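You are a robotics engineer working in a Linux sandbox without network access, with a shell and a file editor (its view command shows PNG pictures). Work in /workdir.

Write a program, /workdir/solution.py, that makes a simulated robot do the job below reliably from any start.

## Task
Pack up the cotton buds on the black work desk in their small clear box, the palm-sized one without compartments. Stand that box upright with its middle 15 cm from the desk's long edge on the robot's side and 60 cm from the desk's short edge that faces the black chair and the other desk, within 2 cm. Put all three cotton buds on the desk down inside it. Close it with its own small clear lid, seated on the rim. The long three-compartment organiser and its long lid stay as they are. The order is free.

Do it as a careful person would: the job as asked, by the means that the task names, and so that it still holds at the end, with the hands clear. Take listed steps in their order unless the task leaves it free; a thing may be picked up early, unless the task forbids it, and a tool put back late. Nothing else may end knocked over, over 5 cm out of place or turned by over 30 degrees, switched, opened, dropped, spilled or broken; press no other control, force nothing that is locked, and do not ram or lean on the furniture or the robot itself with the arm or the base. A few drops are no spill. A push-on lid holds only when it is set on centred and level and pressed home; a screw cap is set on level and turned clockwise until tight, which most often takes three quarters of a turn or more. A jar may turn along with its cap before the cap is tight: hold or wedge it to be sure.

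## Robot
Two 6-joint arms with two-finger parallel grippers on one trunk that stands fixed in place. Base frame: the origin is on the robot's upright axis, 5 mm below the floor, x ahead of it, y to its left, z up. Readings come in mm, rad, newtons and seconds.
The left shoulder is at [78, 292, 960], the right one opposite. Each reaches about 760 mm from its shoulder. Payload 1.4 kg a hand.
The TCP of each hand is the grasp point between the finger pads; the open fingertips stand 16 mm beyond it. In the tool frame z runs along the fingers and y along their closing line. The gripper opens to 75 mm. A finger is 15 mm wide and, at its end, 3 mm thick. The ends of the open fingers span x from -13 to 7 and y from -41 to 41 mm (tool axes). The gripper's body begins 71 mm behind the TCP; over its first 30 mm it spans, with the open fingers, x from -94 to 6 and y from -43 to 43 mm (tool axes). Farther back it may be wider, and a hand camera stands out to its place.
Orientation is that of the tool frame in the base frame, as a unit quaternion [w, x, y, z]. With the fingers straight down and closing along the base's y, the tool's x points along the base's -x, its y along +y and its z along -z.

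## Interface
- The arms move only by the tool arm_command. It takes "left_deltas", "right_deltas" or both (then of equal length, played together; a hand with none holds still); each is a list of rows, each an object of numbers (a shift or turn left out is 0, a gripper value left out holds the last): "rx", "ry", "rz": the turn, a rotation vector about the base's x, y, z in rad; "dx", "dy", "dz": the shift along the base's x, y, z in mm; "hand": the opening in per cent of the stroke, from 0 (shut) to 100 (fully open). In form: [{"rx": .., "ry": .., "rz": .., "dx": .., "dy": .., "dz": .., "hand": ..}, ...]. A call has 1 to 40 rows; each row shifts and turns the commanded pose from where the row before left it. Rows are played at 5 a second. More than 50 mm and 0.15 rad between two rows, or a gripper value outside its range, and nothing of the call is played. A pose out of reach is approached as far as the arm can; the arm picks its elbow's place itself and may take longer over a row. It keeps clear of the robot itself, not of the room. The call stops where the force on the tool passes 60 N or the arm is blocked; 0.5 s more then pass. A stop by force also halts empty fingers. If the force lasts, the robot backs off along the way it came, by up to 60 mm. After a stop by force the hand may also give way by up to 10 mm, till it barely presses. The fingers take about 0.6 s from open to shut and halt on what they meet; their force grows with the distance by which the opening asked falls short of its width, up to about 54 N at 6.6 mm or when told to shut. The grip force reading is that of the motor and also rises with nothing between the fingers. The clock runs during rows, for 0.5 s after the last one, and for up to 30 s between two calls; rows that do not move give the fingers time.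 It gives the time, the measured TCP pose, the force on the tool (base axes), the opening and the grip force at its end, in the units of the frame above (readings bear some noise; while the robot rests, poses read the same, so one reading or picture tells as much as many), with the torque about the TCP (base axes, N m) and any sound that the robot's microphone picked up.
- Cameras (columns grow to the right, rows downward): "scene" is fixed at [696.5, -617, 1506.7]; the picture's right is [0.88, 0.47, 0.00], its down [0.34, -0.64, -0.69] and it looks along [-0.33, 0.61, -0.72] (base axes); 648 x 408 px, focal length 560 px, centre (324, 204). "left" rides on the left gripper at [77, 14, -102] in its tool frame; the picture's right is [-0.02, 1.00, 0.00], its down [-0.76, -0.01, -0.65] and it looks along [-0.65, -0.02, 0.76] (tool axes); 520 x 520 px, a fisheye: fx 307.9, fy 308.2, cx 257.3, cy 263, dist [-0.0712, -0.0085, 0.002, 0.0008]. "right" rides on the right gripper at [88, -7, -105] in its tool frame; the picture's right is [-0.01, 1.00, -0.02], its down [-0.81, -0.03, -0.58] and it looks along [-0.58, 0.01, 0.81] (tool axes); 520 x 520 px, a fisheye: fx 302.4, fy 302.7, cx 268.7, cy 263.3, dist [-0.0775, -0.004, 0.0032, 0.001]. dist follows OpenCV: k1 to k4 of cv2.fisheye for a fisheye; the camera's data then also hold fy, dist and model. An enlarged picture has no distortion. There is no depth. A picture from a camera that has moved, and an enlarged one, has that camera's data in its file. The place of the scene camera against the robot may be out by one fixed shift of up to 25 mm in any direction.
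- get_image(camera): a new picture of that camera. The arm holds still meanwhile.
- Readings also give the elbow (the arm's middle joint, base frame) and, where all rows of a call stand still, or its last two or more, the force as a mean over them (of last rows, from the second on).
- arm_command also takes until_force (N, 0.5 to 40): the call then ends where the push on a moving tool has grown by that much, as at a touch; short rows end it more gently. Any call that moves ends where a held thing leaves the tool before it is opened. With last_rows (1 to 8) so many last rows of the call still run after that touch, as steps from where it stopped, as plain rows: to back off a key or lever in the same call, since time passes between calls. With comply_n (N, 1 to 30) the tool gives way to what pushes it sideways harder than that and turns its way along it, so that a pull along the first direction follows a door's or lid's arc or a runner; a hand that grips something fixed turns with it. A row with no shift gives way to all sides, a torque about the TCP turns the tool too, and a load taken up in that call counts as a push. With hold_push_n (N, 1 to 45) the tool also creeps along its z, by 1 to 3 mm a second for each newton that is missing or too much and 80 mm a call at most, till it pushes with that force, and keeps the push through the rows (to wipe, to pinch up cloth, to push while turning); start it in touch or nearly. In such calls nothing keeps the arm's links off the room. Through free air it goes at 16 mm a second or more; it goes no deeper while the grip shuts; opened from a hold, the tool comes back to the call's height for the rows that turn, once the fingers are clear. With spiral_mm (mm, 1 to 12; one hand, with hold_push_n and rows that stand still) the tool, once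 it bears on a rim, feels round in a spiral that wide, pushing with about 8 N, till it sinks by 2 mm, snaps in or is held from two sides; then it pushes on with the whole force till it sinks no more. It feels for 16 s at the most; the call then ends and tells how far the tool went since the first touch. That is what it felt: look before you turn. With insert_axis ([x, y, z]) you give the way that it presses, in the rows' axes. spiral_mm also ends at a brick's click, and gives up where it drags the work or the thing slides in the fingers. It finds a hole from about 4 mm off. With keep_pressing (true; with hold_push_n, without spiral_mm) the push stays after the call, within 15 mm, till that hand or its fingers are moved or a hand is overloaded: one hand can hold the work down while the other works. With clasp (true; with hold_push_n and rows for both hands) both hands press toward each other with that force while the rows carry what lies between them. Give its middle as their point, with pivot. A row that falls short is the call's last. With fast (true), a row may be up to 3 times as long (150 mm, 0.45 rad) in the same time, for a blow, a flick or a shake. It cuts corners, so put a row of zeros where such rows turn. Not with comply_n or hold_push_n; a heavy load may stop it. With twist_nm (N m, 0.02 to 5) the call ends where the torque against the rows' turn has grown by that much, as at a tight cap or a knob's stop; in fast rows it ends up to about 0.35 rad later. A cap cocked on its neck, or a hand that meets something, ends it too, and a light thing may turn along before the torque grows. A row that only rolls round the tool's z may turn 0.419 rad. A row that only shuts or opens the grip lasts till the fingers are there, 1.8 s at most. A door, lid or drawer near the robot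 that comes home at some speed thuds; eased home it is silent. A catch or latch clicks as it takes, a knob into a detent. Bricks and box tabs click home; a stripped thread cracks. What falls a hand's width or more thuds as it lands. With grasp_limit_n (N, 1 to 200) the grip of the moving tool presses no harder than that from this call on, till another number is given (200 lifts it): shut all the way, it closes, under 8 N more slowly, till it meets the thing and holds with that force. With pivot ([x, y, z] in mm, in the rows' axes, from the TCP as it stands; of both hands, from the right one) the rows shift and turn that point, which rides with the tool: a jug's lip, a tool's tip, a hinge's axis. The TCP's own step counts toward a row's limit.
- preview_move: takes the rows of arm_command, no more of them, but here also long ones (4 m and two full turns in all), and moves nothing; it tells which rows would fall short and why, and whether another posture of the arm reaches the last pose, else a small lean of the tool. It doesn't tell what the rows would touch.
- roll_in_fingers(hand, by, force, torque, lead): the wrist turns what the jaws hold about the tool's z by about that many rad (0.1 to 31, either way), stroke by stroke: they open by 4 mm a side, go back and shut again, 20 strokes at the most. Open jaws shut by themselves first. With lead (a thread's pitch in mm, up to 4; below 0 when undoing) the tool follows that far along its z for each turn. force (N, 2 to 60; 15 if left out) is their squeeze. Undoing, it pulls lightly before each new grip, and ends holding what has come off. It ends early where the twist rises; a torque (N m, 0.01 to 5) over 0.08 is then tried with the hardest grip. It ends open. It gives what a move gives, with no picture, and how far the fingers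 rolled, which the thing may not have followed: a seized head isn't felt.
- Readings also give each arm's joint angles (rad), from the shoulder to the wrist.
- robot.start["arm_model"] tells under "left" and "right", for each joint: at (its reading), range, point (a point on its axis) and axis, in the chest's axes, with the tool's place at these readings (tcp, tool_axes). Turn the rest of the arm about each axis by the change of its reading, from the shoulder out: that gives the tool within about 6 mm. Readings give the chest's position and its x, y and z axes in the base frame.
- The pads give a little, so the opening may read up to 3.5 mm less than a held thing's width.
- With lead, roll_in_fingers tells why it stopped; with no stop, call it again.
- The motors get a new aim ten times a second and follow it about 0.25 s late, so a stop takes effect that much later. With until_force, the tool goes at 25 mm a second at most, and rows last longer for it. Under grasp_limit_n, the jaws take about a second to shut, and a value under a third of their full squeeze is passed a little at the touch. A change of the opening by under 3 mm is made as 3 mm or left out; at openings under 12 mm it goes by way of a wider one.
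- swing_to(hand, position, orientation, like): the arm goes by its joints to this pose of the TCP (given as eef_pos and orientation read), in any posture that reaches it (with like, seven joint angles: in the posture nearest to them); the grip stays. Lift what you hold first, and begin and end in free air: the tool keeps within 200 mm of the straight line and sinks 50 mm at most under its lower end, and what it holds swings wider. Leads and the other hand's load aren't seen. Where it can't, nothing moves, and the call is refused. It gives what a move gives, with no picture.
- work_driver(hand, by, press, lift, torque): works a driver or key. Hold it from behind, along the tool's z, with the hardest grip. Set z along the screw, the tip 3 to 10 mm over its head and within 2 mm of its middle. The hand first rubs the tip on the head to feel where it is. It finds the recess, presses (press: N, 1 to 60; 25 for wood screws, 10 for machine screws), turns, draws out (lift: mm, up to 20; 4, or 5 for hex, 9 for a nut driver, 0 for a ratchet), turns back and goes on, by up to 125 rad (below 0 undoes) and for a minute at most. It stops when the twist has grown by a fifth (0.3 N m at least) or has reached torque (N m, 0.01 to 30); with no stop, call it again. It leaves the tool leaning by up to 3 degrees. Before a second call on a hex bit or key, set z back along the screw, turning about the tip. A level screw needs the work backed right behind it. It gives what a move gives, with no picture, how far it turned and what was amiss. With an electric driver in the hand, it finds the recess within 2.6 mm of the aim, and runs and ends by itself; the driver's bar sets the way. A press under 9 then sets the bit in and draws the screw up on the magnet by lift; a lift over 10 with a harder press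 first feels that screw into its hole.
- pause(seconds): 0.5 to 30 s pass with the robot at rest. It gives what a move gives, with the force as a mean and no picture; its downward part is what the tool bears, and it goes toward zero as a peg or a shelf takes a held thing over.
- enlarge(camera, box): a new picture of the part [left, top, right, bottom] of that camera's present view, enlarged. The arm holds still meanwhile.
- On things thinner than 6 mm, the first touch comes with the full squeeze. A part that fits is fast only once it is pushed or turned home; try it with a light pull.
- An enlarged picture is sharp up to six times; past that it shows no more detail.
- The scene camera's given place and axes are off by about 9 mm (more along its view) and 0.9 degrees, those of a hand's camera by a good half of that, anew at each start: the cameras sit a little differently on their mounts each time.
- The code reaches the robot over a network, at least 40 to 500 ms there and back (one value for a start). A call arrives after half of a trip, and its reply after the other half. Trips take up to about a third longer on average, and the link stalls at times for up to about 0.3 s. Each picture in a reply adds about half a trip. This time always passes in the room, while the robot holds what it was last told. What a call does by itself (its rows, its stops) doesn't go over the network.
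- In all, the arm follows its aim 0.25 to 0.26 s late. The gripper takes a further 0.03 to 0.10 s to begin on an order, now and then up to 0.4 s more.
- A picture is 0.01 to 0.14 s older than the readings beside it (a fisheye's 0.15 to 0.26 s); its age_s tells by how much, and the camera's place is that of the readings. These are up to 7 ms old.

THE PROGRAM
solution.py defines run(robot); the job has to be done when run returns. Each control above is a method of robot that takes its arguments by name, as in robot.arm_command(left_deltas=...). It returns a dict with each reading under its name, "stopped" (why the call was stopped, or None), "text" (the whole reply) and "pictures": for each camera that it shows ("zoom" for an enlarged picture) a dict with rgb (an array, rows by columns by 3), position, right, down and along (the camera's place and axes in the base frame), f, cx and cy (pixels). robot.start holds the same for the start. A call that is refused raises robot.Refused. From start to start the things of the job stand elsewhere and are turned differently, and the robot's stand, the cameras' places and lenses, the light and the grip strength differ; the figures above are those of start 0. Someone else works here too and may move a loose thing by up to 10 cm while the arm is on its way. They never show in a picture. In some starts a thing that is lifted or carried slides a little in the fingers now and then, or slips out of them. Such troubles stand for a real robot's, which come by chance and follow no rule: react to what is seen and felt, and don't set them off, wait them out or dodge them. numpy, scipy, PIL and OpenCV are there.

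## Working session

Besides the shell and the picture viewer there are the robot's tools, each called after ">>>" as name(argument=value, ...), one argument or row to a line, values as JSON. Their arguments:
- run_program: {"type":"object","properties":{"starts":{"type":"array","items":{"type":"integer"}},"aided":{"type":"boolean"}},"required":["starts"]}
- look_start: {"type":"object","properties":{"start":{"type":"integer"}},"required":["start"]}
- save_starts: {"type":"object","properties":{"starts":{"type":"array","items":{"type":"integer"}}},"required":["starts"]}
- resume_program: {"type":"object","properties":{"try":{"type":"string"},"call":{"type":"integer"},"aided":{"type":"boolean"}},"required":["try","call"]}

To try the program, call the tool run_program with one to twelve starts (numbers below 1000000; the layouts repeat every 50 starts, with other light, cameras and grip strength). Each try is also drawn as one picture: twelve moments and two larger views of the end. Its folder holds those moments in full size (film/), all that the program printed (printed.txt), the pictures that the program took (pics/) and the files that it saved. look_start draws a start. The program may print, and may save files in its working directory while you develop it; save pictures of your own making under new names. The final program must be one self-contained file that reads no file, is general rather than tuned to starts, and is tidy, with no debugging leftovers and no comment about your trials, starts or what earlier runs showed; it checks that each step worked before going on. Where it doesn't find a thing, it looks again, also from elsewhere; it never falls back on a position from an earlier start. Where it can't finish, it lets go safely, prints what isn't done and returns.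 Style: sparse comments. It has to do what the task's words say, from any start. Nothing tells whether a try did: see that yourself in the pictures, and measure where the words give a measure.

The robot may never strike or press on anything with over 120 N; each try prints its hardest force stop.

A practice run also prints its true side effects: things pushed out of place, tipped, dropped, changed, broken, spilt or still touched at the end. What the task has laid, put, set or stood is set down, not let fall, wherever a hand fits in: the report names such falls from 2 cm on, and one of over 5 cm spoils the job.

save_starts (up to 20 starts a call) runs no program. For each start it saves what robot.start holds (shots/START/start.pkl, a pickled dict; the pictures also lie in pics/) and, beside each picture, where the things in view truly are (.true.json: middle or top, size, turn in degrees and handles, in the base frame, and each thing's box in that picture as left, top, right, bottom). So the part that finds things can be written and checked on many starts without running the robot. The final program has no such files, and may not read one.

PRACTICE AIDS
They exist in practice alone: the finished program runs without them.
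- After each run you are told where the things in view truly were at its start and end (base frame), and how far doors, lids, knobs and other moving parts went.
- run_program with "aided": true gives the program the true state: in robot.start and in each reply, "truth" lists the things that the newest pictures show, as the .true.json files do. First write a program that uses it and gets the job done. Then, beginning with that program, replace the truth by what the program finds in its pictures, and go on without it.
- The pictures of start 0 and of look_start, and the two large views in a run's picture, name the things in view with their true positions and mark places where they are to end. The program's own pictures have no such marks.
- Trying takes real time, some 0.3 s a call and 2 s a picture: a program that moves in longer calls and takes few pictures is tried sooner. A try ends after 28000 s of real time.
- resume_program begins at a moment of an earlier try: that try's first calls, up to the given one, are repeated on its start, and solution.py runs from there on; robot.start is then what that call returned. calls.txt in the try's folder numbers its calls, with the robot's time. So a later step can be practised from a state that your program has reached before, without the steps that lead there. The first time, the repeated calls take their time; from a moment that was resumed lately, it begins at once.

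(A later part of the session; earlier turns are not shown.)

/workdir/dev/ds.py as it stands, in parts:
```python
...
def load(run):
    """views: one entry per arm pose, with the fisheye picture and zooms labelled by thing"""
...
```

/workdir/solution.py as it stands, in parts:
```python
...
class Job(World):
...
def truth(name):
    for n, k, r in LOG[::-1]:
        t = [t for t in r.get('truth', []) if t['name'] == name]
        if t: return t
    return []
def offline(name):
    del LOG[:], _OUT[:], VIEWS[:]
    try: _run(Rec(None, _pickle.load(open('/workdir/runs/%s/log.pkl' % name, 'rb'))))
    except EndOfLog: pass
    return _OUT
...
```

```bash
cd /workdir && cat dev/vis.py; cat dev/rec.py dev/x.py
```

```text
from geo import *  #dev


def camera_frame(pic):
    u, _, vt = np.linalg.svd(np.column_stack([pic['right'], pic['down'], pic['along']]))
    return frame(u @ vt, pic['position'])


class View:
    """A picture and the pose T of the camera that took it."""

    def __init__(self, pic, T):
        self.pic, self.T = pic, T
        self.rgb = np.asarray(pic['rgb'], np.float32)
        self.grey = self.rgb.mean(axis=2)
        self.fisheye = pic.get('model') == 'fisheye'
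        self.focal = np.array([pic['f'], pic.get('fy', pic['f'])])
        self.centre = np.array([pic['cx'], pic['cy']])

    @property
    def eye(self):
        return self.T[:3, 3]

    def _bend(self, angle):
        return angle * np.polyval(list(self.pic['dist'][::-1]) + [1], angle ** 2)

    def project(self, P):
        c = (np.asarray(P, float) - self.eye) @ self.T[:3, :3]
        xy, z = c[..., :2], c[..., 2:]
        if self.fisheye:
            r = np.linalg.norm(xy, axis=-1, keepdims=True) + 1e-9
            xy = xy / r * self._bend(np.minimum(np.arctan2(r, z), 1.4))
        else:
            xy = xy / np.maximum(z, 1e-3)
        return xy * self.focal + self.centre

    def rays(self, uv):
        xy = (np.asarray(uv, float) - self.centre) / self.focal
        r = np.linalg.norm(xy, axis=-1, keepdims=True) + 1e-9
        angles = np.linspace(0, 1.4, 400)
        a = np.interp(r, self._bend(angles), angles) if self.fisheye else np.arctan(r)
        return np.concatenate([xy / r * np.sin(a), np.cos(a)], axis=-1) @ self.T[:3, :3].T

    def inside(self, uv, margin=2):
        h, w = self.grey.shape
        ok = np.all((uv >= margin) & (uv <= np.array([w, h]) - 1 - margin), axis=-1)
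        if self.fisheye:
            ok &= np.linalg.norm((uv - self.centre) / self.focal, axis=-1) < 0.9
        return ok

    def pixel_mm(self, P):
        return np.linalg.norm(P - self.eye) / self.focal[0]

    def sample(self, P, image, blur_mm=0.):
        """Picture values at a 2-D grid of points, and which of them are in sight."""
        uv = self.project(P)
        sigma = blur_mm / self.pixel_mm(P.reshape(-1, 3).mean(axis=0))
        if sigma > 0.5:
            image = cv2.GaussianBlur(image, (0, 0), sigma)
        pix = np.clip(uv, -9, 9999).astype(np.float32)
        values = cv2.remap(image, pix, None, cv2.INTER_LINEAR, borderMode=cv2.BORDER_REPLICATE)
        return values, self.inside(uv)


def ring(length, width, radius, z):
    points = []
    for k, (sx, sy) in enumerate(((1, 1), (-1, 1), (-1, -1), (1, -1))):
        a = (k + np.linspace(0, 1, 5)) * np.pi / 2
        points.append(np.c_[sx * (length / 2 - radius) + radius * np.cos(a),
                            sy * (width / 2 - radius) + radius * np.sin(a), np.full(5, z)])
    return np.vstack(points)


class Shell:
    """Outer shape of the box or lid: rounded rectangles stacked over the middle of its foot."""

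    def __init__(self, name, size, rings):
        self.name, self.size = name, np.array(size, float)
        self.points = np.vstack([ring(*r) for r in rings])
        self.footprint = np.array(list(product(*np.linspace(-self.size[:2], self.size[:2], 7).T / 2, [0])))

    def gap(self, T, points):
        """Level distance from the shell at T to the nearest of the points."""
        outside = abs(apply(inv(T), points)[:, :2]) - self.size[:2] / 2
        return np.linalg.norm(np.maximum(outside, 0), axis=1).min(initial=999)


BOX = Shell('box', (88, 60, 20), [(85.6, 57.6, 2.8, 0), (88, 60, 4, 1.2), (88, 60, 4, 18.8), (85.6, 57.6, 2.8, 20)])
LID = Shell('lid', (95, 67, 9), [(92.7, 64.9, 4.2, 0), (94.7, 66.9, 5.2, 0.7), (94.7, 66.9, 5.2, 6.3),
                                 (93.1, 65.3, 4.4, 8.2), (89.4, 61.6, 2.5, 9)])


def outline(shell, T, eye, spacing=1.5):
    """Points on the silhouette as seen from eye, with its tangents and outward normals."""
    P = apply(T, shell.points)
    w = unit(P.mean(axis=0) - eye)
    u = unit(np.cross(w, T[:3, 0] + 0.3 * T[:3, 1]))
    rel = (P - eye) @ np.column_stack([u, np.cross(w, u), w])
    hull = P[cv2.convexHull(np.float32(1e3 * rel[:, :2] / rel[:, 2:]), returnPoints=False)[:, 0]]
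    hull = np.vstack([hull, hull[:1]])
    arc = np.r_[0, np.cumsum(np.linalg.norm(np.diff(hull, axis=0), axis=1))]
    s = np.arange(spacing / 2, arc[-1], spacing)
    k = np.searchsorted(arc, s) - 1
    tangent = unit(hull[k + 1] - hull[k])
    X = hull[k] + tangent * (s - arc[k])[:, None]
    normal = unit(np.cross(tangent, X - eye))
    return X, tangent, normal * np.sign(np.sum(normal * (X - P.mean(axis=0)), axis=1))[:, None]


class Map:
    """A picture laid flat on the plane at height z; rows run along y, columns along x."""

    def __init__(self, view, z, lo, hi, step):
        self.view, self.z, self.lo, self.step = view, z, np.array(lo, float), step
        x, y = np.meshgrid(np.arange(lo[0], hi[0], step), np.arange(lo[1], hi[1], step))
        self.P = np.dstack([x, y, np.full_like(x, z, float)])
        self.rgb, self.valid = view.sample(self.P, view.rgb, 0.45 * step)
        self.grey = self.rgb.mean(axis=2)

    def at(self, image, xy):
        pix = ((xy - self.lo) / self.step).astype(np.float32)
        return cv2.remap(image, pix, None, cv2.INTER_LINEAR)


def stroke(length, angle):
    """Kernel that averages along a line through its middle."""
    n = int(length / 2) + 2
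    x, y = np.meshgrid(np.arange(-n, n + 1.), np.arange(-n, n + 1.))
    along, across = x * np.cos(angle) + y * np.sin(angle), y * np.cos(angle) - x * np.sin(angle)
    k = np.clip(1 - abs(across), 0, 1) * np.clip(length / 2 - abs(along), 0, 1)
    return np.float32(k / k.sum())


def peaks(score, radius, count, least):
    rows, cols = np.nonzero((score == ndimage.maximum_filter(score, int(2 * radius) + 1)) & (score > least))
    order = np.argsort(-score[rows, cols])[:count]
    return list(zip(rows[order], cols[order]))


def match_shell(m, shell, count=3, yaws=np.radians(np.arange(0, 180, 3))):
    """Rough poses at which all four sides of the shell lie on edges of the map, best first."""
    level = np.log(cv2.GaussianBlur(m.grey, (0, 0), 0.8) + 15)
    gx, gy = (cv2.Sobel(level, cv2.CV_32F, a, 1 - a, scale=1 / 8) for a in (1, 0))
    known = cv2.erode(np.uint8(m.valid), np.ones((5, 5))) > 0
    strength = np.hypot(gx, gy) + 1e-6
    weight = np.tanh(strength / 0.03)
    eye, xy = m.view.eye, m.P[..., :2]
    lift = (eye[2] - m.z) / (eye[2] - m.z - shell.size[2] + 0.5)
    best, best_yaw = np.zeros_like(gx), np.zeros_like(gx)
    for yaw in yaws:
        sides = []
        for k in range(4):
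            a = yaw + k * np.pi / 2
            n = np.array([np.cos(a), np.sin(a)])
            inward = -(gx * n[0] + gy * n[1]) / strength
            edge = np.where(known, weight * inward ** 8 * np.where(inward > 0, 1, 0.4), 0.2).astype(np.float32)
            line = cv2.filter2D(edge, -1, stroke((shell.size[1 - k % 2] - 8) / m.step, a + np.pi / 2))
            foot = xy + n * (shell.size[k % 2] / 2 - 0.5)
            top = eye[:2] + (foot - eye[:2]) * lift
            sides.append(m.at(line, np.where(((top - foot) @ n > 0)[..., None], top, foot)))
        score = np.prod(np.maximum(sides, 0) + 0.1, axis=0) ** 0.25 - 0.1
        best_yaw[score > best] = yaw
        best = np.maximum(best, score)
    return [(best[p], flat(*m.P[p], best_yaw[p])) for p in peaks(best * m.valid, 12 / m.step, count, 0.25)]


def edge_evidence(view, X, tangent, normal, reach):
    """For each silhouette point: how much each offset along its normal looks like the outermost edge."""
    pixel = view.pixel_mm(X.mean(axis=0))
    sigma = max(0.3, 0.7 * pixel)
    ds = sigma / 3
    s = np.arange(-reach - 1, reach + 4, ds)
    P = X[:, None] + s[:, None] * normal[:, None]
    runs = [view.sample(P + t * tangent[:, None], view.grey, 0.2) for t in np.linspace(-1.2, 1.2, 7)]
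    level = np.log(np.mean([r[0] for r in runs], axis=0) + 15)
    seen = runs[3][1][:, abs(s) < reach + 1].all(axis=1)
    rise = -ndimage.gaussian_filter1d(level, 3, axis=1, order=1, mode='nearest') * 7.5
    rise = np.where(rise > 0, rise, -0.5 * rise)
    gap, span = 9, max(3, int(2.5 / ds))
    beyond = ndimage.maximum_filter1d(rise, span, axis=1, mode='nearest')
    beyond = ndimage.shift(beyond, (0, -gap - span // 2), order=0, mode='nearest')
    crest = rise / (ndimage.maximum_filter1d(rise, 9, axis=1) + 1e-6)
    evidence = np.tanh(rise / 0.06) * crest ** 4 / (1 + (beyond / 0.07) ** 2)
    keep = abs(s) <= reach
    return s[keep], evidence[:, keep], seen


def fit_shell(view, shell, T, spread=(8, 8, 5, .05, .05, .1)):
    """Refines the pose T on the silhouette. Returns it with its information matrix and a score in 0..1."""
    prior = np.diag(1 / np.square(spread, dtype=float))
    start, pixel = T, view.pixel_mm(T[:3, 3])
    for width in (2.5, 1.6, 1.0, 0.6, 0.4, 0.3):
        width = max(width, 0.6 * pixel)
        X, tangent, normal = outline(shell, T, view.eye)
        s, evidence, seen = edge_evidence(view, X, tangent, normal, 1 + 2.5 * width)
        n, r = normal @ T[:3, :3], apply(inv(T), X)
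        A = np.c_[n, np.cross(r, n)]
        away, step = untwist(inv(start) @ T), np.zeros(6)
        for _ in range(8):
            like = evidence * np.exp(-0.5 * ((s - (A @ step)[:, None]) / width) ** 2)
            support = like.max(axis=1) * seen
            offset = (like ** 2 @ s) / (np.sum(like ** 2, axis=1) + 1e-12)
            w = support / (8 * width ** 2)
            info = A.T @ (A * w[:, None])
            step = np.linalg.solve(info + prior, A.T @ (w * offset) - prior @ away)
        T = T @ twist(step)
    fit_shell.dbg = X, normal, offset - A @ step, support, seen
    return T, info, support.sum() / max(seen.sum(), 0.7 * len(seen))


def recognise(view, shell, T, reach):
    """The best convincing fit of the shell within reach (mm) of T, or None. A wide reach takes in all turns."""
    m = Map(view, T[2, 3], T[:2, 3] - 65 - reach, T[:2, 3] + 65 + reach, 2.)
    yaws = yaw_of(T) + np.radians(np.arange(-90, 90, 3) if reach > 20 else np.arange(-12, 13, 3))
    fits = []
    for match, S in match_shell(m, shell, 2, yaws) + [(0., T)]:
        fit = fit_shell(view, shell, fit_shell(view, shell, S)[0])
        dbg('   fit', match, fit[2])
        if fit[2] + 0.55 * max(0, match - 0.6) > 0.58:
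            fits.append(fit)
    return max(fits, key=lambda fit: fit[2], default=None)


def shows_rim(view, T):
    """Whether the thin bright line of an open box's rim runs round the box pose T."""
    s, ridges = np.arange(-3.6, 3.7, 0.2), []
    for k in range(4):
        x, y = np.meshgrid(BOX.size[k % 2] / 2 - 1.2 + s, np.linspace(-0.4, 0.4, 120) * BOX.size[1 - k % 2])
        grey, _ = view.sample(apply(T @ flat(0, 0, BOX.size[2], k * np.pi / 2), np.dstack([x, y, 0 * x])), view.grey, 0.2)
        level = np.log(grey.reshape(6, 20, -1).mean(axis=1) + 15)
        sides = np.maximum(level[:, s < -1.3].mean(axis=1), level[:, s > 1.3].mean(axis=1))
        ridges.append(level[:, abs(s) < 1].max(axis=1) - sides)
    dbg('   rim', np.median(ridges))
    return np.median(ridges) > 0.06


def is_speckled(view, T):
    """Whether dark specks cover the flat thing at T, as on a printed sheet or a filled pouch."""
    grey, _ = view.sample(apply(T, np.dstack(np.meshgrid(np.arange(-32, 32, .5), np.arange(-20, 20, .5), 0.))), view.grey, 0.5)
    specks = cv2.morphologyEx(np.log(grey + 15), cv2.MORPH_BLACKHAT, np.ones((11, 11)))
    return np.median(specks.reshape(5, 16, 8, 16).max(axis=(1, 3))) > 0.2


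BUD_LENGTH = 73.
BUD_ENDS = np.array([(-BUD_LENGTH / 2, 0, 0), (BUD_LENGTH / 2, 0, 0)])


def match_buds(m, count=6):
    """Rough poses of bright, thin strokes as long as a bud, best first."""
    level = np.log(m.grey + 25)
    width = 2 * int(5 / m.step) + 1
    disc = cv2.getStructuringElement(cv2.MORPH_ELLIPSE, (width, width))
    ridge = np.tanh(cv2.morphologyEx(level, cv2.MORPH_TOPHAT, disc) / 0.6) * m.valid
    xy = m.P[..., :2]
    best, best_yaw = np.zeros_like(ridge), np.zeros_like(ridge)
    for yaw in np.radians(np.arange(0, 180, 3)):
        u = np.array([np.cos(yaw), np.sin(yaw)])
        line = cv2.filter2D(ridge, -1, stroke(14 / m.step, yaw))
        on = np.min([m.at(line, xy + u * s) for s in (-26, -13, 0, 13, 26)], axis=0)
        past = np.mean([m.at(line, xy + u * s) for s in (-52, 52)], axis=0)
        beside = np.mean([m.at(line, xy + u * s + u[::-1] * (-t, t)) for s in (-13, 13) for t in (-6, 6)], axis=0)
        score = on - 0.7 * past - beside
        best_yaw[score > best] = yaw
        best = np.maximum(best, score)
    return [(best[p], flat(*m.P[p], best_yaw[p])) for p in peaks(best, 12 / m.step, count, 0.12)]


def patch(view, T, s, t):
    """Brightness and warmth of colour on T's plane, at s along its x (columns) and t along its y (rows)."""
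    rgb, seen = view.sample(apply(T, np.dstack(np.meshgrid(s, t, 0.))), view.rgb)
    rgb = cv2.GaussianBlur(rgb, (0, 0), 1.5)
    return rgb.mean(axis=2), np.log((rgb[..., 0] + 15) / (rgb[..., 2] + 15)), seen


def over_ground(strip):
    return np.maximum(strip - np.maximum(np.median(strip[:8], axis=0), np.median(strip[-8:], axis=0)), 0)


def run_through(mask, k):
    labels, _ = ndimage.label(ndimage.binary_closing(mask, np.ones(7)))
    return (labels == labels[k]) & (labels > 0)


def fit_bud(view, T):
    """Pose of the bud that lies near T, on T's plane, and a score in 0..1 for its looks."""
    s, t = np.arange(-58, 58, 0.25), np.arange(-7, 7.1, 0.25)
    for _ in range(3):
        grey, warmth, seen = patch(view, T, s, t)
        excess = over_ground(np.sqrt(grey))
        height = excess[abs(t) < 4].max(axis=0)
        typical = np.median(height[abs(s) < 25])
        run = run_through(height > 0.33 * typical, len(s) // 2)
        if typical < 0.6 or run.sum() < 160:
            return T, 0.
        mass = np.maximum(excess - 0.4 * height, 0)[:, run] + 1e-9
        slope, offset = np.polyfit(s[run], t @ mass / mass.sum(axis=0), 1)
        a, b = s[run][[0, -1]]
        T = T @ flat((a + b) / 2, offset + slope * (a + b) / 2, 0, np.arctan(slope))
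    if not seen[len(t) // 2, (s > a - 2) & (s < b + 2)].all():
        return T, 0.
    width, core = excess.sum(axis=0) / (height + 1e-6), warmth[abs(t) < 0.8].mean(axis=0)
    heads, stick = [abs(s - c) < 2.5 for c in (a + 6.5, b - 6.5)], abs(s - (a + b) / 2) < 15
    thicker = min(width[h].mean() for h in heads) / np.median(width[stick])
    paler = np.median(core[stick]) - max(core[h].mean() for h in heads)
    fit_bud.dbg = b - a, thicker, paler, typical
    marks = (1.4 - abs(b - a - BUD_LENGTH - 2) / 12, (thicker - 1) / 0.3, 0.4 + paler / 0.1)
    return T, float(np.prod(np.clip(marks, 0, 1)))


def find_bud_end(view, T):
    """Where on T's x axis the bright stroke ends that runs from T toward -x, or None without a stroke."""
    s, t = np.arange(-62, -8, 0.25), np.arange(-9, 9.1, 0.25)
    height = over_ground(np.sqrt(patch(view, T, s, t)[0]))[abs(t) < 5].max(axis=0)
    typical = np.median(height[s > -22])
    run = run_through(height > 0.4 * typical, np.searchsorted(s, -15))
    dbg('   stick', typical)
    return s[run][0] if run.any() and typical > 0.9 else None


def buds_within(view, T):
    """Poses of the buds on the plane T of the box's floor, told by their wooden sticks."""
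    s, t = np.arange(-38, 38, 0.3), np.arange(-28, 28, 0.3)
    _, warmth, _ = patch(view, T, s, t)
    wood = np.dstack(np.meshgrid(s, t))[warmth > np.median(warmth) + 0.08]
    left, found = wood, []
    while len(left) > 500 and len(found) < 3:
        votes = []
        for yaw in np.radians(np.arange(-60, 61, 1.5)):
            counts = np.histogram(left @ (-np.sin(yaw), np.cos(yaw)), np.arange(-30, 30, 0.3))[0]
            counts = np.convolve(counts, np.ones(9), 'same')
            votes.append((counts.max(), yaw, 0.3 * counts.argmax() - 29.85))
        count, yaw, offset = max(votes)
        dbg('   wood', count, np.degrees(yaw), offset)
        if count < 500:
            break
        along, across = rot(UP * yaw)[:2, :2].T
        middle = np.percentile(wood[abs(wood @ across - offset) < 1] @ along, (4, 96)).mean()
        found.append(T @ flat(*(middle * along + offset * across), 0, yaw))
        left = left[abs(left @ across - offset) > 2]
    return found


def find_tip(view, near):
    """Pixel of the end of the dark finger that is expected at near (view and near in the tool's frame)."""
    grey = cv2.GaussianBlur(view.grey, (0, 0), 1.5)
    dark = np.percentile(grey, 4)
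    pixel = view.pixel_mm(near)
    size = 2 * int(0.6 / pixel) + 1
    outward = unit(np.diff(view.project([near, near + UP]), axis=0)[0])
    tips = []
    for factor in (1.4, 1.7, 2.0):
        mask = cv2.morphologyEx(np.uint8(grey < dark * factor + 3), cv2.MORPH_OPEN,
                                cv2.getStructuringElement(cv2.MORPH_ELLIPSE, (size, size)))
        labels, count = ndimage.label(mask)
        if not count:
            continue
        pix = np.argwhere(labels == 1 + np.argmax(np.bincount(labels.ravel())[1:]))[:, ::-1]
        reach = pix @ outward
        end = pix[reach > reach.max() - 1 / pixel].mean(axis=0)
        tips.append(end + outward * (reach.max() - end @ outward))
    return np.median(tips, axis=0) if tips else None


def find_edge(m, axis, allowed):
    """Two points on the straight border where, going up the axis (0: x, 1: y), the wood-coloured floor
    gives way to the grey desk. Only the allowed part of the map counts."""
    smooth = cv2.GaussianBlur(m.rgb, (0, 0), 0.7)
    warmth = np.log((smooth[..., 0] + 4) / (smooth[..., 2] + 4))
    warm = np.clip((warmth - np.percentile(warmth[m.valid], 25) - 0.08) / 0.2, 0, 1)
    warm, valid, allowed, P = (np.moveaxis(a, 1 - axis, 1) for a in (warm, m.valid, allowed, m.P))
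    n = int(16 / m.step)
    step = ndimage.correlate1d(warm, np.r_[np.ones(n), -np.ones(n)] / n, axis=1)
    step *= ndimage.minimum_filter1d(valid, 2 * n, axis=1, mode='constant') & allowed
    rows, cols = np.nonzero((step > 0.55) & (step == ndimage.maximum_filter1d(step, 2 * n, axis=1)))
    if len(rows) * m.step < 80:
        return None
    votes = [np.bincount(np.int32((cols - s * rows + 200) / 2)) for s in np.arange(-0.2, 0.2, 0.005)]
    k = np.argmax([v.max() for v in votes])
    line = (0.005 * k - 0.2, 2 * np.argmax(votes[k]) - 199)
    for tolerance in (2.5, 1.5):
        on = abs(cols - np.polyval(line, rows)) < tolerance
        line = np.polyfit(rows[on], cols[on], 1)
    if on.sum() * m.step < 80:
        return None
    ends = np.percentile(rows[on], (10, 90))
    across = np.eye(3)[axis] * m.step
    return np.array([P[int(r), 0] + across * (np.polyval(line, int(r)) - 0.5) for r in ends])


import pickle as _pickle, os as _os
LOG = []
_OUT = []
VIEWS = []
def dbg(*a):
    np.set_printoptions(precision=2, suppress=True, linewidth=200)
    _OUT.append('[%d] ' % (len(LOG) - 1) + ' '.join(str(round(float(v), 2)) if isinstance(v, (float, np.floating)) else str(v) for v in a))
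class EndOfLog(BaseException): pass
class Rec:
    def __init__(s, robot, old=()):
        s.r = robot; s.old = old; s.start = old[0][2] if old else robot.start
        s.Refused = robot.Refused if robot else RuntimeError; LOG.append(('start', {}, s.start))
    def __getattr__(s, n):
        def f(**k):
            if len(LOG) < len(s.old):
                m, _, out = s.old[len(LOG)]
                if m != n: dbg('REPLAY DIFFERS', n, m); raise EndOfLog
            elif s.r is None: raise EndOfLog
            else: out = getattr(s.r, n)(**k)
            LOG.append((n, k, out))
            if out.get('stopped'): dbg('STOP', out['stopped'])
            if 'out of reach' in out['text']: dbg('REACH', [l for l in out['text'].split('\n') if 'out of reach' in l][0][:260])
            return out
        return f
def truth(name):
    for n, k, r in LOG[::-1]:
        t = [t for t in r.get('truth', []) if t['name'] == name]
        if t: return t
    return []
def offline(name):
    del LOG[:], _OUT[:], VIEWS[:]
    try: _run(Rec(None, _pickle.load(open('/workdir/runs/%s/log.pkl' % name, 'rb'))))
    except EndOfLog: pass
    return _OUT
def run(robot):
    old = ()
    if robot.start['t'] > 0.5:
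        name, call = open('/workdir/resume.txt').read().split()
        old = _pickle.load(open('/workdir/runs/%s/log.pkl' % name, 'rb'))[:int(call) + 1]
    try: _run(Rec(robot, old))
    finally:
        _pickle.dump(LOG, open('log.pkl', 'wb')); _pickle.dump({i: v.T for i, v in VIEWS}, open('views.pkl', 'wb')); open('dbg.txt', 'w').write('\n'.join(_OUT) + '\n')
NAMES = {'box': 'cotton bud box', 'lid': 'cotton bud box lid', 'closed box': 'cotton bud box lid'}
def tpose(name, k=0):
    t = truth(name)[k]
    return flat(*t['centre'][:2], t['foot_top_z'][0], np.radians(t['yaw']))
def show(*names):
    for n in names or ('cotton bud box', 'cotton bud box lid'):
        for t in truth(n): dbg('TRUE', n[7:], t['centre'], t['yaw'], t['tilt'], t['foot_top_z'])
def true_goal():
    t = truth('work desk')[0]; a = np.radians(t['yaw']); u = np.array([np.cos(a), np.sin(a)]); v = np.array([-u[1], u[0]])
    return np.array(t['top'][:2]) + u * (t['size'][0] / 2 - 600) - v * (t['size'][1] / 2 - 150)
def err(w, shell):
    if not truth('work desk'): return ''
    if shell is None: return w.goal[:2] - true_goal()
    if not truth(NAMES[shell.name]): return ''
    T = tpose(NAMES[shell.name]); P = w.place(shell.name)
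    return np.r_[(P - T)[:3, 3], np.degrees(wrap(yaw_of(P) - yaw_of(T), np.pi))]
def buderr(ends):
    if ends is None or not truth('cotton bud'): return ''
    return min((ends.mean(axis=0)[:2] - t['centre'][:2] for t in truth('cotton bud')), key=np.linalg.norm)
def verdict(job):
    if not truth('work desk'): return
    job.scene.look(); B, Ld = truth('cotton bud box')[0], truth('cotton bud box lid')[0]; T = tpose('cotton bud box')
    n = sum(BOX.gap(T, [t['centre']]) == 0 for t in truth('cotton bud'))
    print('VERDICT goal', (T[:2, 3] - true_goal()).round(), 'buds', n, 'lid', np.subtract(Ld['centre'], B['centre']), Ld['tilt'], 'setbacks', sum('SETBACK' in l for l in _OUT), 'sets', sum('] ON' in l for l in _OUT), 'presses', sum('] PRESS' in l for l in _OUT))
def rel(job, tag):
    if not truth('work desk'): return
    uv = View(job.scene.lens, job.scene.eye()).project(job.place('lid')[:3, 3])
    job.scene.robot.enlarge(camera='scene', box=np.clip(np.r_[uv - 45, uv + 45], 0, (648, 408) * 2).astype(int).tolist())
    for c in ('left', 'right'):
        if sum('cotton bud box' in t['name'] for t in LOG[-1][2]['truth']) < 2: job.scene.robot.get_image(camera=c)
    B, Ld = truth('cotton bud box')[0], truth('cotton bud box lid')[0]
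    dbg('REL', tag, 'box', B['centre'][:2], B['yaw'], 'lid', np.subtract(Ld['centre'], B['centre']), wrap(Ld['yaw'] - B['yaw'], 180), 'tilt', Ld['tilt'], np.subtract(Ld['foot_top_z'], B['foot_top_z'][0]), 'belief', (job.place('lid')[:2, 3] - Ld['centre'][:2]).round())
```

```bash
cd /workdir && cat tmp/rel.sh; bash tmp/rel.sh 036 '*' 'STOP|PRESS |SETBACK|DRAG|EASE|LIE'
```

```text
#!/bin/bash
for d in /workdir/runs/$1_start${2:-*}; do echo "== $(basename $d)"; grep -E "${3:-REL|LIE|HELD|SETBACK|STOP|DRAG|REACH}" $d/dbg.txt | sed 's/  */ /g; s/\.0\b//g; s/\. / /g; s/\.\]/]/g; s/REL //; s/box \[[^]]*\] [-0-9]* //' | cut -c1-130; done
== 036_start14
[181] DRAG right 0.4 1.4 [ 666.38 -187.64] [ 525.35 -303.13]
[231] LIE [5.55 4.92 5.37] [-2.7 0.18 56.94]
[234] PRESS [ 0.23 1.54 41.3 ] [6.2 2.2 5.3]
[244] LIE [-0.05 0.15 0.2 ] [-0.17 0.14 57 ]
[246] DRAG right 0.2 -1.4 [ 467.24 -175.82] [529.38 31.21]
== 036_start2
[138] SETBACK the bud is not in the fingers
[151] DRAG left 0.3 1.4 [641.84 199.25] [604.89 263.36]
[160] SETBACK a bud lay out of reach
[210] DRAG right 0.6 1.4 [ 663.64 -119.49] [ 520.06 -240.77]
[259] LIE [ 8.26 11 9.97] [ 0.67 2.97 56.91]
[272] LIE [1.34 0.39 0.72] [ 0.1 0.34 57 ]
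[275] PRESS [ 1 1.55 41.2 ] [-0.3 0.4 4.1]
[285] LIE [1.24 0.52 0.55] [-0.04 0.19 57 ]
[287] DRAG right 0.1 -1.4 [ 452.2 -159.04] [503.07 -7.6 ]
[297] DRAG left 0.2 1.4 [510.26 -12.05] [503.07 -7.6 ]
== 036_start4
[142] DRAG right 0.2 1.4 [ 573.61 -110.38] [ 488.73 -129 ]
[193] LIE [6 5.26 6.76] [-0.76 -4.86 56.79]
[207] LIE [9 5.93 5.74] [-0.04 -4.6 56.81]
[210] PRESS [-0.31 7.8 42.17] [-3.2 -3.5 3.2]
[220] LIE [3.21 0.55 1.53] [ 0.61 -0.04 57 ]
[223] DRAG left 0.1 1.4 [461.83 65.16] [474.78 18.05]
== 036_start8
[99] STOP stopped in row 1 (left hand): the force on the tool passed its limit at 60 N (the readings are from after the stop); the
[99] SETBACK stopped in row 1 (left hand): the force on the tool passed its limit at 60 N (the readings are from after the stop); 
[136] SETBACK a pose was out of reach
[144] DRAG left 0.6 1.4 [693.81 158.13] [620.66 146.93]
[153] SETBACK a bud lay out of reach
[206] DRAG right 0.6 1.4 [654.59 -28.5 ] [417.97 -26.33]
[255] LIE [3.58 4.26 4.1 ] [-2.15 0.63 56.95]
[258] PRESS [ 0.97 1.19 41.37] [6.4 2.2 5.8]
[268] LIE [1 1.43 0.37] [-0.48 0.65 57 ]
[270] DRAG right 0.2 -1.4 [ 466.96 -129.19] [495.5 34.69]
[282] DRAG left 0.1 1.4 [499.02 39.64] [495.5 34.69]
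[293] DRAG left 0.1 1.4 [501.96 33.99] [495.5 34.69]
== 036_start9
[57] STOP stopped in row 1 (right hand): the force on the tool passed its limit at 60 N (the readings are from after the stop); th
[57] SETBACK stopped in row 1 (right hand): the force on the tool passed its limit at 60 N (the readings are from after the stop);
[161] DRAG right 0.3 1.4 [ 598.99 -110.18] [ 480.99 -110.45]
[211] LIE [2.19 2.04 2.8 ] [-0.26 -0.42 57 ]
[215] PRESS [-1.59 1.22 42.78] [6.3 6.3 4.4]
[225] LIE [1.6 1.15 1.89] [ 0.26 0.01 57 ]
[228] DRAG left 0.1 0 [407.63 40.72] [444.2 106.72]
```

```bash
cd /workdir && cat tmp/seg.sh tmp/pz.py tmp/lm.py; bash tmp/seg.sh 036_start8 88 104 | cut -c1-330; python3 tmp/pz.py 036_start8 94 102
```

```text
#!/bin/bash
awk -F'[][]' -v a=$2 -v b=$3 '$2>=a && $2<=b' /workdir/runs/$1/dbg.txt | grep -vE "${4:-\] go |misfit|lift|wood}" | sed 's/  */ /g; s/\.0\b//g' | cut -c1-150
import sys,pickle,glob,numpy as np
np.set_printoptions(precision=1,suppress=True,linewidth=200)
d=sorted(glob.glob('runs/%s*'%sys.argv[1]))[0]; L=pickle.load(open(d+'/log.pkl','rb'))
for i in range(int(sys.argv[2]),min(len(L),int(sys.argv[3])+1)):
    n,k,r=L[i]
    if n!='arm_command': continue
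    a='left' if 'left_deltas' in k else 'right'; rows=k[a+'_deltas']
    print(i,a,len(rows),np.array([sum(x[c] for x in rows) for c in('dx','dy','dz')]),np.array(r[a+'_eef_pos']),np.array(r[a+'_contact_force']),r[a+'_grip_width'],[l for l in r['text'].split('\n') if 'sound' in l or 'click' in l or 'heard' in l])
# lm.py run cols scale idx...
import sys, cv2, numpy as np, pickle, glob
d=sorted(glob.glob('runs/%s*'%sys.argv[1]))[0]
L=pickle.load(open(d+'/log.pkl','rb')); cols=int(sys.argv[2]); sc=float(sys.argv[3]); ims=[]
for a in sys.argv[4:]:
    g=1
    if a.endswith('g'): a=a[:-1]; g=.6
    p=list(L[int(a)][2]['pictures'].values())[0]
    im=p['rgb'] if isinstance(p['rgb'],np.ndarray) else cv2.imdecode(np.frombuffer(p['rgb'],np.uint8),1)
    im=np.uint8((im[:,:,::-1]/255.)**g*255)
    im=cv2.resize(im,None,fx=sc,fy=sc,interpolation=cv2.INTER_AREA); cv2.putText(im,a,(3,14),0,.5,(0,255,255),1); ims.append(im)
H=max(i.shape[0] for i in ims); W=max(i.shape[1] for i in ims)
ims=[cv2.copyMakeBorder(i,0,H-i.shape[0],0,W-i.shape[1],0) for i in ims]
while len(ims)%cols: ims.append(np.zeros_like(ims[0]))
cv2.imwrite('tmp/a.png',np.vstack([np.hstack(ims[i:i+cols]) for i in range(0,len(ims),cols)]))
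[88] fit 0.97 0.9
[88] fit 0.46 0.53
[88] fit 0 0.91
[88] see left box 0.91 [0.18 1.14] [-0.35 -0.07 0.05]
[90] fit 0.8 0.89
[90] fit 0.51 0.48
[90] fit 0 0.89
[90] see left box 0.89 [-1.49 -0.95] [ 0.62 0.26 -0.33]
[92] fit 0.96 0.9
[92] fit 0.28 0.4
[92] fit 0 0.9
[92] see left box 0.9 [ 1.92 -0.72] [-0.21 -0.35 0.19]
[94] bud left 1 (np.float64(74.5), np.float32(1.8540074), np.float32(0.14961477), np.float32(7.3746014)) [-3.38 2.05]
[94] PICK left 0.15 [ 0. 0. -0.]
[96] bud left 1 (np.float64(74), np.float32(1.7936087), np.float32(0.16036254), np.float32(6.9275026)) [-4.1 2.1]
[98] down [-0.04 -0.01 0.28] [-2.2 0.9 7.4]
[99] STOP stopped in row 1 (left hand): the force on the tool passed its limit at 60 N (the readings are from after the stop); the commanded pose is n
[99] SETBACK stopped in row 1 (left hand): the force on the tool passed its limit at 60 N (the readings are from after the stop); the commanded pose i
95 left 13 [-26.1  21.2 -67.9] [409.9 232.5 799.6] [ 0.1 -0.3  2.1] 21.6 []
97 left 10 [ -2.6  -0.4 -26.1] [407.8 231.9 773.8] [-1.3 -0.1  2.9] 21.6 []
98 left 8 [  0.    0.  -13.8] [407.4 232.1 765.2] [-2.2  0.9  7.4] 21.6 []
99 left 4 [0. 0. 0.] [408.3 234.3 766.3] [-0.5  0.2  0.1] 1.4 []
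100 left 7 [ 5.9 -1.1 45.9] [410.5 234.2 805.8] [-0.2  0.  -2. ] 1.4 []
101 left 10 [ -6.8  -1.1 -41. ] [409.8 230.5 775.4] [-0.6 -0.2  2.1] 1.4 []
102 left 5 [ 0.  0. -6.] [409.3 231.4 769.5] [ 0.1 -0.1  2.1] 1.4 []
```

```bash
cd /workdir && bash tmp/seg.sh 036_start9 48 62 | cut -c1-330; python3 tmp/pz.py 036_start9 53 60
```

```text
[48] bud scene 1 (np.float64(76.5), np.float32(1.9379157), np.float32(0.18960084), np.float32(7.3480234)) [ 1.88 -0.42]
[48] budcand 0.88 [319.5 166.5]
[49] bud scene 1 (np.float64(76.25), np.float32(1.9153287), np.float32(0.18837483), np.float32(7.1275034)) [ 2.01 -0.42]
[49] budcand 0.82 [336. 46.5]
[50] bud scene 1 (np.float64(75), np.float32(1.914988), np.float32(0.18907899), np.float32(6.108118)) [ 1.34 -0.36]
[52] bud right 1 (np.float64(75.25), np.float32(1.867536), np.float32(0.18392593), np.float32(7.269183)) [-0.13 0.03]
[52] PICK right 0.15 [0. 0. 0.]
[54] bud right 1 (np.float64(76), np.float32(1.8437172), np.float32(0.16759834), np.float32(7.201738)) [ 1.78 -1.15]
[56] down [-0.2 0.09 -3.32] [ 0.2 -0.1 5.1]
[57] STOP stopped in row 1 (right hand): the force on the tool passed its limit at 60 N (the readings are from after the stop); the commanded pose is 
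[57] SETBACK stopped in row 1 (right hand): the force on the tool passed its limit at 60 N (the readings are from after the stop); the commanded pose 
53 right 18 [  0.6 -21.9 -66.3] [340.1  49.1 799.8] [-0.1 -0.3  1.9] 22.4 []
55 right 10 [ -0.2  -2.  -28.3] [340.4  47.9 771.5] [-0.4  0.5  1.5] 22.4 []
56 right 8 [  0.    0.  -13.8] [339.6  47.3 766.8] [ 0.2 -0.1  5.1] 22.1 []
57 right 4 [0. 0. 0.] [340.1  49.2 768. ] [-2.3 -3.   0.7] 1.4 []
58 right 7 [ 3.8  4.7 45.8] [342.5  51.3 805.5] [-0.3 -0.1 -2.2] 1.4 []
59 right 10 [ -4.2  -6.6 -41. ] [340.8  50.2 779.1] [-0.5 -1.3  0.1] 1.4 []
60 right 5 [ 0.  0. -6.] [342.5  50.  773.7] [-1.5 -0.1  0.8] 1.4 []
```

```bash
cd /workdir && cat runs/036_start2/printed.txt | head -20; ls runs/036_start2; python3 - <<'E'
import pickle, numpy as np
L=pickle.load(open('runs/036_start2/log.pkl','rb'))
last=None
for i,(n,k,r) in enumerate(L):
    for t in r.get('truth',[]):
        if 'tile' in t['name']:
            key=(t['name'],tuple(t.get('centre',[])),t.get('yaw'))
            if key!=last: print(i,n,key,t.get('size'))
            last=key
E
```

```text
VERDICT goal [-2. -1.] buds 3 lid [ 0. -1. 10.] 0 setbacks 2 sets 1 presses 1
calls.txt
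dbg.txt
film
film.png
log.pkl
pics
printed.txt
solution.py
views.pkl
1 arm_command ('practice tile', (656.0, 317.0, 757.0), 23.0) [75.0, 50.0, 10.0]
156 arm_command ('practice tile', (655.0, 322.0, 757.0), 16.0) [75.0, 50.0, 10.0]
160 arm_command ('practice tile', (655.0, 323.0, 757.0), 16.0) [75.0, 50.0, 10.0]
173 arm_command ('practice tile', (677.0, 364.0, 757.0), -10.0) [75.0, 50.0, 10.0]
```

```bash
cd /workdir && bash tmp/seg.sh 036_start2 126 176 'fit |\] go |misfit|lift|wood' | cut -c1-150; python3 tmp/pz.py 036_start2 130 174
```

```text
[128] see left box 0.91 [0.65 0.7 ] [ 0.3 -0.21 0.11]
[129] PACKED [np.True_, np.True_] [array([-6.73, 9.75, 0. ]), array([-1.7 , -9.15, 0. ])]
[129] TRUE bud [420, -6, 758] -3 60 [755, 761]
[129] TRUE bud [422, 12, 758] 177 0 [756, 760]
[129] TRUE bud [637, 214, 754] -149 0 [752, 756]
[129] TRUE bud box [423, 3, 762] -3 0 [752, 772]
[131] bud left 1 (np.float64(74.5), np.float32(1.6859803), np.float32(0.15223253), np.float32(5.4436417)) [ 2.2 -2.39]
[131] PICK left 0.55 [0. 0. 0.]
[133] bud left 1 (np.float64(75.5), np.float32(1.8482695), np.float32(0.15440856), np.float32(3.396987)) [ 2.6 -0.24]
[135] down [-0.05 -0.35 0.06] [-4.1 0.2 4.6]
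[137] width 1.4
[137] TRUE bud [420, -6, 758] -3 60 [755, 761]
[137] TRUE bud [422, 12, 758] 177 0 [756, 760]
[137] TRUE bud [638, 211, 781] -150 76 [777, 784]
[138] stick 0.15
[138] end None
[138] SETBACK the bud is not in the fingers
[145] see left box 0.91 [0.19 0.35] [-0.03 -0.21 0.14]
[146] PACKED [np.True_, np.True_] [array([-6.71, 9.75, -0. ]), array([-1.93, -9.15, -0. ])]
[146] TRUE bud [420, -6, 758] -3 60 [755, 761]
[146] TRUE bud [422, 12, 758] 177 0 [756, 760]
[146] TRUE bud [633, 213, 754] -150 60 [751, 757]
[146] TRUE bud box [423, 3, 762] -3 0 [752, 772]
[148] budcand 0.65 [640.5 214.43]
[149] bud left 1 (np.float64(74.75), np.float32(1.8372475), np.float32(0.15116963), np.float32(5.1048284)) [ 2.08 -1.79]
[151] bud left 1 (np.float64(74.75), np.float32(1.7298223), np.float32(0.14925271), np.float32(5.3897943)) [ 1.85 -1.62]
[151] DRAG left 0.3 1.4 [641.84 199.25] [604.89 263.36]
[155] miss [-18.09 22.25 0.66] [ 7.5 -2.8 2.3]
[156] miss [-2.39 -4.45 1.16] [ 5.3 -2.1 1.8]
[157] miss [-0.99 -4.75 1.16] [ 6. -0.5 2. ]
[160] TRUE bud box [423, 3, 762] -3 0 [752, 772]
[160] TRUE bud box lid [674, -108, 757] -126 0 [752, 761]
[160] SETBACK a bud lay out of reach
[162] see left box 0.92 [0.1 0.46] [-0.04 -0.1 0.07]
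[163] PACKED [np.True_, np.True_] [array([-6.67, 9.75, -0. ]), array([-2. , -9.15, -0. ])]
[163] TRUE bud [420, -6, 758] -3 60 [755, 761]
[163] TRUE bud [422, 12, 758] 177 0 [756, 760]
[163] TRUE bud [591, 286, 754] 179 0 [752, 756]
[163] TRUE bud box [423, 3, 762] -3 0 [752, 772]
[165] budcand 0.82 [588. 283.28]
[166] bud left 1 (np.float64(74.5), np.float32(1.7855564), np.float32(0.16923973), np.float32(5.6973124)) [ 2.37 -2.25]
[168] bud left 1 (np.float64(74.5), np.float32(1.7175066), np.float32(0.16885649), np.float32(5.6764526)) [ 2.37 -1.78]
[168] PICK left 0.25 [ 0. 0. -0.]
[170] bud left 1 (np.float64(74.75), np.float32(1.6669551), np.float32(0.17147213), np.float32(5.3405685)) [ 2.25 -2.08]
[172] down [-0.33 -0.61 -0.64] [-3. -0.5 2.9]
[174] width 1.1
[174] TRUE bud [420, -6, 758] -3 60 [755, 761]
[174] TRUE bud [422, 12, 758] 177 0 [756, 760]
[174] TRUE bud [595, 291, 785] 179 30 [781, 788]
[175] stick 2.79
[175] end -39.75
130 left 19 [163.  230.3  66.4] [596.2 212.  893.9] [ 6.2 -1.3  1. ] 75.1 []
132 left 16 [ 36.5  -5.2 -87.6] [634.7 206.4 820.3] [ 0.8 -1.1  1. ] 22.1 []
134 left 11 [ -1.6   2.1 -41.1] [634.5 208.1 779.8] [ 0.  -0.3  1.6] 22.1 []
135 left 11 [  0.    0.  -18.6] [633.4 208.2 771.2] [-4.1  0.2  4.6] 22.1 []
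136 left 4 [0. 0. 0.] [639.  207.1 771.6] [-4.9  1.   3.9] 1.4 []
137 left 7 [ 5.9 -0.9 47.4] [637.8 208.1 797. ] [-4.4  1.1 -1.1] 1.4 []
139 left 4 [ 3.  -0.5 21.3] [638.3 208.3 810.5] [ 6.  -2.  -1.4] 1.4 []
140 left 12 [-10.    1.5 -52.7] [633.  209.3 776.8] [-2.5  0.2  1.9] 1.4 []
141 left 5 [ 0.  0. -6.] [633.2 209.3 771.9] [-4.7  0.2  2.6] 1.4 []
142 left 4 [0. 0. 0.] [634.2 208.3 773. ] [ 0.9 -1.1  0.4] 22.4 []
143 left 7 [ 5.9 -0.9 52.2] [637.  208.3 812.1] [-5.5  0.7 -0.7] 22.4 []
144 left 21 [-202.6 -227.    16.8] [434.5 -18.8 834.4] [ 1.5 -2.3  1.1] 75.1 []
147 left 19 [128.2 237.3 108.6] [562.6 218.8 933.6] [ 7.1 -1.   1.3] 75.1 []
150 left 12 [ 28.6  -5.1 -34.5] [590.2 214.3 900.6] [ 5.  -1.6  0.8] 75.1 []
152 left 21 [  48.3   -9.7 -123.9] [641.8 204.3 787.1] [-1.2 -0.5  0.5] 0.0 []
153 left 11 [ -3.3   0.3 -10.4] [639.6 204.6 778.6] [0.9 0.  1.5] 0.0 []
154 left 10 [  0.   0. -24.] [638.7 204.2 766.3] [-5.7  1.5  5. ] 0.0 []
155 left 10 [-37.7  65.   -3.2] [620.  247.4 764.7] [ 7.5 -2.8  2.3] 0.0 []
156 left 9 [-18.1  22.2   0. ] [604.3 274.1 764.2] [ 5.3 -2.1  1.8] 0.0 []
157 left 3 [-2.4 -4.5  0. ] [602.9 274.4 764.2] [ 6.  -0.5  2. ] 0.0 []
158 left 3 [-1.  -4.8  0. ] [603.1 273.9 764.3] [ 6.5 -0.1  1.9] 0.0 []
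159 left 6 [22.7 -8.8  0. ] [602.5 272.6 764.4] [-8.2  1.1  6.6] 0.0 []
160 left 7 [ 6.  -0.3 53. ] [600.3 274.2 783.9] [-1.6 -0.4 -1.2] 0.0 []
161 left 29 [-172.7 -292.1   35.3] [433.8 -20.6 838. ] [-0.3 -0.7  0.4] 74.8 []
164 left 19 [123.4 240.6 104.9] [555.9 222.3 930.6] [ 6.4 -1.4  0.9] 74.8 []
167 left 13 [ 31.5  57.9 -66. ] [586.  279.5 865.9] [-1.5 -0.4 -1. ] 74.8 []
169 left 12 [  4.7   5.1 -62.1] [593.7 285.4 813.9] [-0.1 -0.4  1.5] 21.9 []
171 left 11 [ -3.   -1.3 -37.2] [591.1 283.3 776.6] [ 0.4 -0.2  1.7] 21.9 []
172 left 9 [  0.   0. -15.] [590.9 283.4 769.4] [-3.  -0.5  2.9] 21.9 []
173 left 4 [0. 0. 0.] [593.7 287.9 770.2] [-1.1 -0.5  2.5] 1.1 []
174 left 7 [ 6.  -0.2 45.6] [595.4 287.1 800.5] [-5.2  1.2 -0.4] 1.1 []
```

```bash
cd /workdir && python3 tmp/lm.py 036_start2 3 0.6 133 138 148 168 170 175
```

```text
(no output)
```

View /workdir/tmp/a.png

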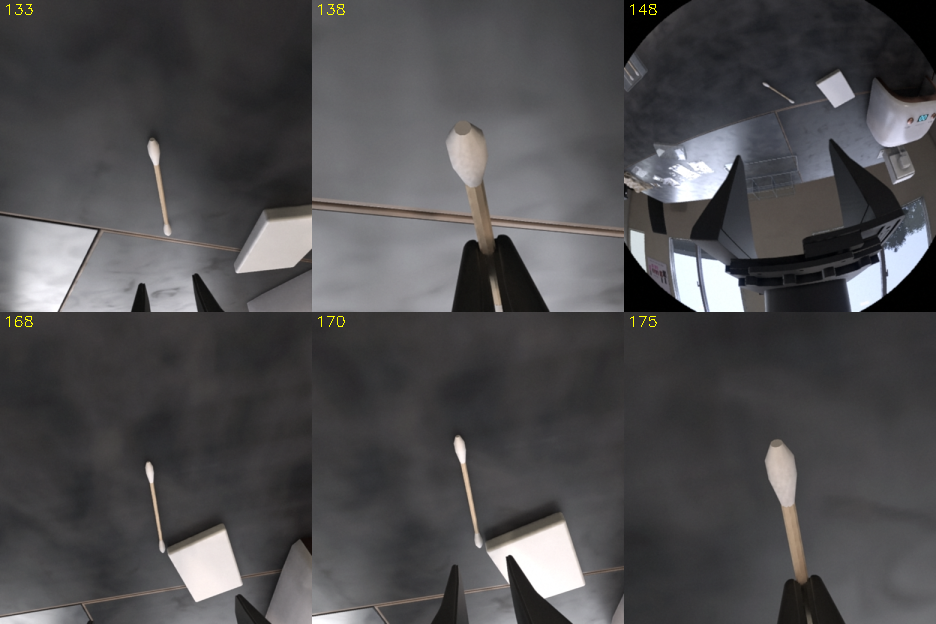

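```bash
cd /workdir && ls runs | sed 's/_start.*//' | uniq -c | tail -22 | tr '\n' ' '; du -sh runs; df -h . | tail -1; for d in runs/02[0-9]_* runs/03[0-9]_*; do grep -hE "\] +(width|stick|end) " $d/dbg.txt 2>/dev/null | awk -v d=$(basename $d) '{ if ($2=="width") {printf "%s w%s", (n++?" |":d), $3} else if ($2=="stick") printf " s%s", $3; else printf "/%s", $3 } END {if (n) print ""}'; done | cut -c1-220 | tail -42
```

```text
      1 015       6 016       4 017       2 018       2 019       6 020       1 021       1 022       3 023       4 024       2 025       1 026       1 027       1 028       1 029       1 030       4 031       1 032       1 033       1 034       6 035       5 036 4.6G	runs
/dev/vda        252G  6.1G   76G   8% /
020_start0 w1.1 s5.84/-39.5 s6.8/-36.75 | w1.5 s5.62/-38.75 s6.56/-36.75 | w0.0 s3.03/-44.0 s0.32/None | w1.5 s1.33/-38.75 s6.55/-37.0
020_start1 w1.6 s3.82/-41.0 s5.32/-37.25 | w1.5 s1.59/-43.25 s4.03/-37.5 | w1.6 s4.99/-38.5 s5.36/-37.25
020_start15 w1.7 s5.22/-41.0 s5.77/-37.0 | w1.7 s6.24/-39.25 s6.12/-36.75 | w0.6 s3.81/-40.0 s6.15/-36.5
020_start25 w1.7 s5.21/-38.75 s6.8/-36.75 | w1.3 s7.42/-38.5 s6.58/-37.0 | w1.7 s1.67/-48.75 s5.53/-36.5
020_start27 w1.6 s4.81/-37.0 s5.92/-37.0 | w1.6 s7.43/-38.75 s6.27/-37.5 | w1.6 s0.12/None | w1.6 s0.35/None | w1.6 s0.29/None | w0.6 s0.32/None | w0.0 s0.23/None | w1.6 s0.04/None | w1.6 s0.15/None | w1.6 s0.1/None | w1
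020_start8 w0.0 s7.38/-47.25 s0.01/None | w1.4 s6.89/-40.5 s7.68/-37.25 | w1.4 s6.88/-40.0 s6.82/-37.0 | w0.7 s1.99/-44.5 s5.01/-38.0
021_start0 w1.1 s5.84/-39.5 s6.8/-36.75 | w1.5 s5.62/-38.75 s6.56/-36.75 | w0.0 s3.03/-44.0 s0.32/None | w1.5 s1.33/-38.75 s6.55/-37.0
022_start0 w1.1 s5.84/-39.5 s6.8/-36.75 | w1.5 s5.62/-38.75 s6.56/-36.75 | w0.0 s3.03/-44.0 s0.32/None | w1.5 s1.33/-38.75 s6.55/-37.0
023_start1 w1.6 s3.52/-39.0 s5.51/-37.0 | w1.6 s5.16/-38.0 s4.45/-37.25 | w1.5 s1.68/-38.75 s4.0/-37.5
023_start15 w1.5 s5.19/-40.75 s5.74/-37.0 | w1.7 s6.16/-39.25 s6.35/-36.75 | w1.7 s3.87/-39.25 s5.77/-36.75
023_start27 w1.6 s4.93/-38.5 s6.49/-37.25 | w1.6 s7.62/-37.5 s5.97/-37.5 | w1.6 s0.13/None | w1.2 s4.45/-38.25 s5.72/-37.25
035_start1 w1.6 s3.65/-40.25 s5.37/-37.0 | w1.6 s5.03/-37.5 s4.36/-37.25 | w1.6 s1.5/-40.5 s4.43/-37.25
035_start10 w1.6 s4.55/-38.75 s6.15/-37.25 | w1.6 s2.78/-39.75 s2.77/-37.5 | w0.0 s0.6/None | w1.6 s4.95/-40.0 s4.24/-37.0
035_start4 w1.3 s5.74/-36.75 s5.86/-37.0 | w1.1 s5.56/-38.0 s5.85/-37.25 | w1.4 s4.05/-42.0 s3.8/-37.25
035_start6 w1.4 s5.72/-38.5 s5.25/-37.5 | w1.5 s5.4/-37.75 s5.63/-37.5 | w1.5 s5.24/-41.0 s4.25/-37.25
035_start7 w1.4 s6.47/-39.0 s6.31/-37.25 | w1.1 s6.12/-38.25 s6.59/-37.25 | w0.0 s6.78/-42.75 s0.0/None | w1.1 s6.57/-40.0 s6.6/-37.25
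035_start9 w1.0 s7.23/-40.5 s7.74/-37.0 | w0.0 s4.44/-49.5 s0.12/None | w0.0 s4.63/-49.5 s0.0/None | w0.0 s4.18/-49.75 s0.07/None | w1.0 s4.17/-50.5 s0.05/None | w0.0 s4.49/-51.0 s0.12/None | w0.0 s4.93/-50.75 s0.0/None 
036_start14 w1.2 s4.79/-40.25 s5.82/-37.0 | w1.4 s4.19/-40.75 s5.03/-37.0 | w1.4 s4.07/-38.5 s3.42/-37.5
036_start2 w1.1 s5.8/-39.5 s4.82/-37.25 | w1.1 s6.38/-37.0 s4.3/-37.25 | w1.4 s0.15/None | w1.1 s2.79/-39.75 s4.52/-37.25
036_start4 w1.4 s5.98/-38.5 s5.61/-37.25 | w1.3 s5.62/-37.75 s5.52/-37.25 | w1.4 s4.09/-41.75 s3.41/-37.0
036_start8 w1.1 s7.13/-40.0 s7.85/-37.25 | w1.1 s7.1/-39.0 s7.12/-37.25 | w1.1 s4.87/-41.5 s6.29/-37.25
036_start9 w1.4 s7.02/-40.75 s7.14/-37.0 | w1.4 s3.69/-37.0 s6.87/-37.25 | w1.4 s4.84/-37.25 s6.89/-37.0
```

```bash
cd /workdir && cat > tmp/held.py <<'E'
import sys, importlib.util, pickle, numpy as np
out=[]
for name in sys.argv[2:]:
    spec=importlib.util.spec_from_file_location('s','runs/%s/solution.py'%name); m=importlib.util.module_from_spec(spec); spec.loader.exec_module(m)
    old=m.find_bud_end
    def hook(view,T):
        r=old(view,T)
        tr=[t for t in m.truth('cotton bud')]
        d=min((np.linalg.norm(np.array(t['centre'])-T[:3,3]) for t in tr),default=99)
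        out.append((name,len(m.LOG)-1,view.pic,view.T,T,r,d)); return r
    m.find_bud_end=hook
    def stop(self): raise m.EndOfLog
    m.Job.close_box=stop
    try: m.offline(name)
    except Exception as e: print(name,'ERR',repr(e)[:100])
pickle.dump(out,open(sys.argv[1],'wb')); print(len(out))
E
(time python3 tmp/held.py tmp/held_a.pkl 036_start2 036_start4 036_start8 036_start9 036_start14 023_start27 023_start1 020_start0 > tmp/h1.txt 2>&1 &) ; time python3 tmp/held.py tmp/held_b.pkl 035_start1 035_start10 035_start7 035_start9 020_start25 020_start8 020_start27 ; sleep 20; cat tmp/h1.txt
```

```text
Still running in the background as job /tmp/bash_jobs.1000/1eed6018d5be (pid 4824).bash:  4830 Killed                     python3 tmp/held.py tmp/held_b.pkl 035_start1 035_start10 035_start7 035_start9 020_start25 020_start8 020_start27

real	10m13.817s
user	3m59.675s
sys	1m42.471s
```

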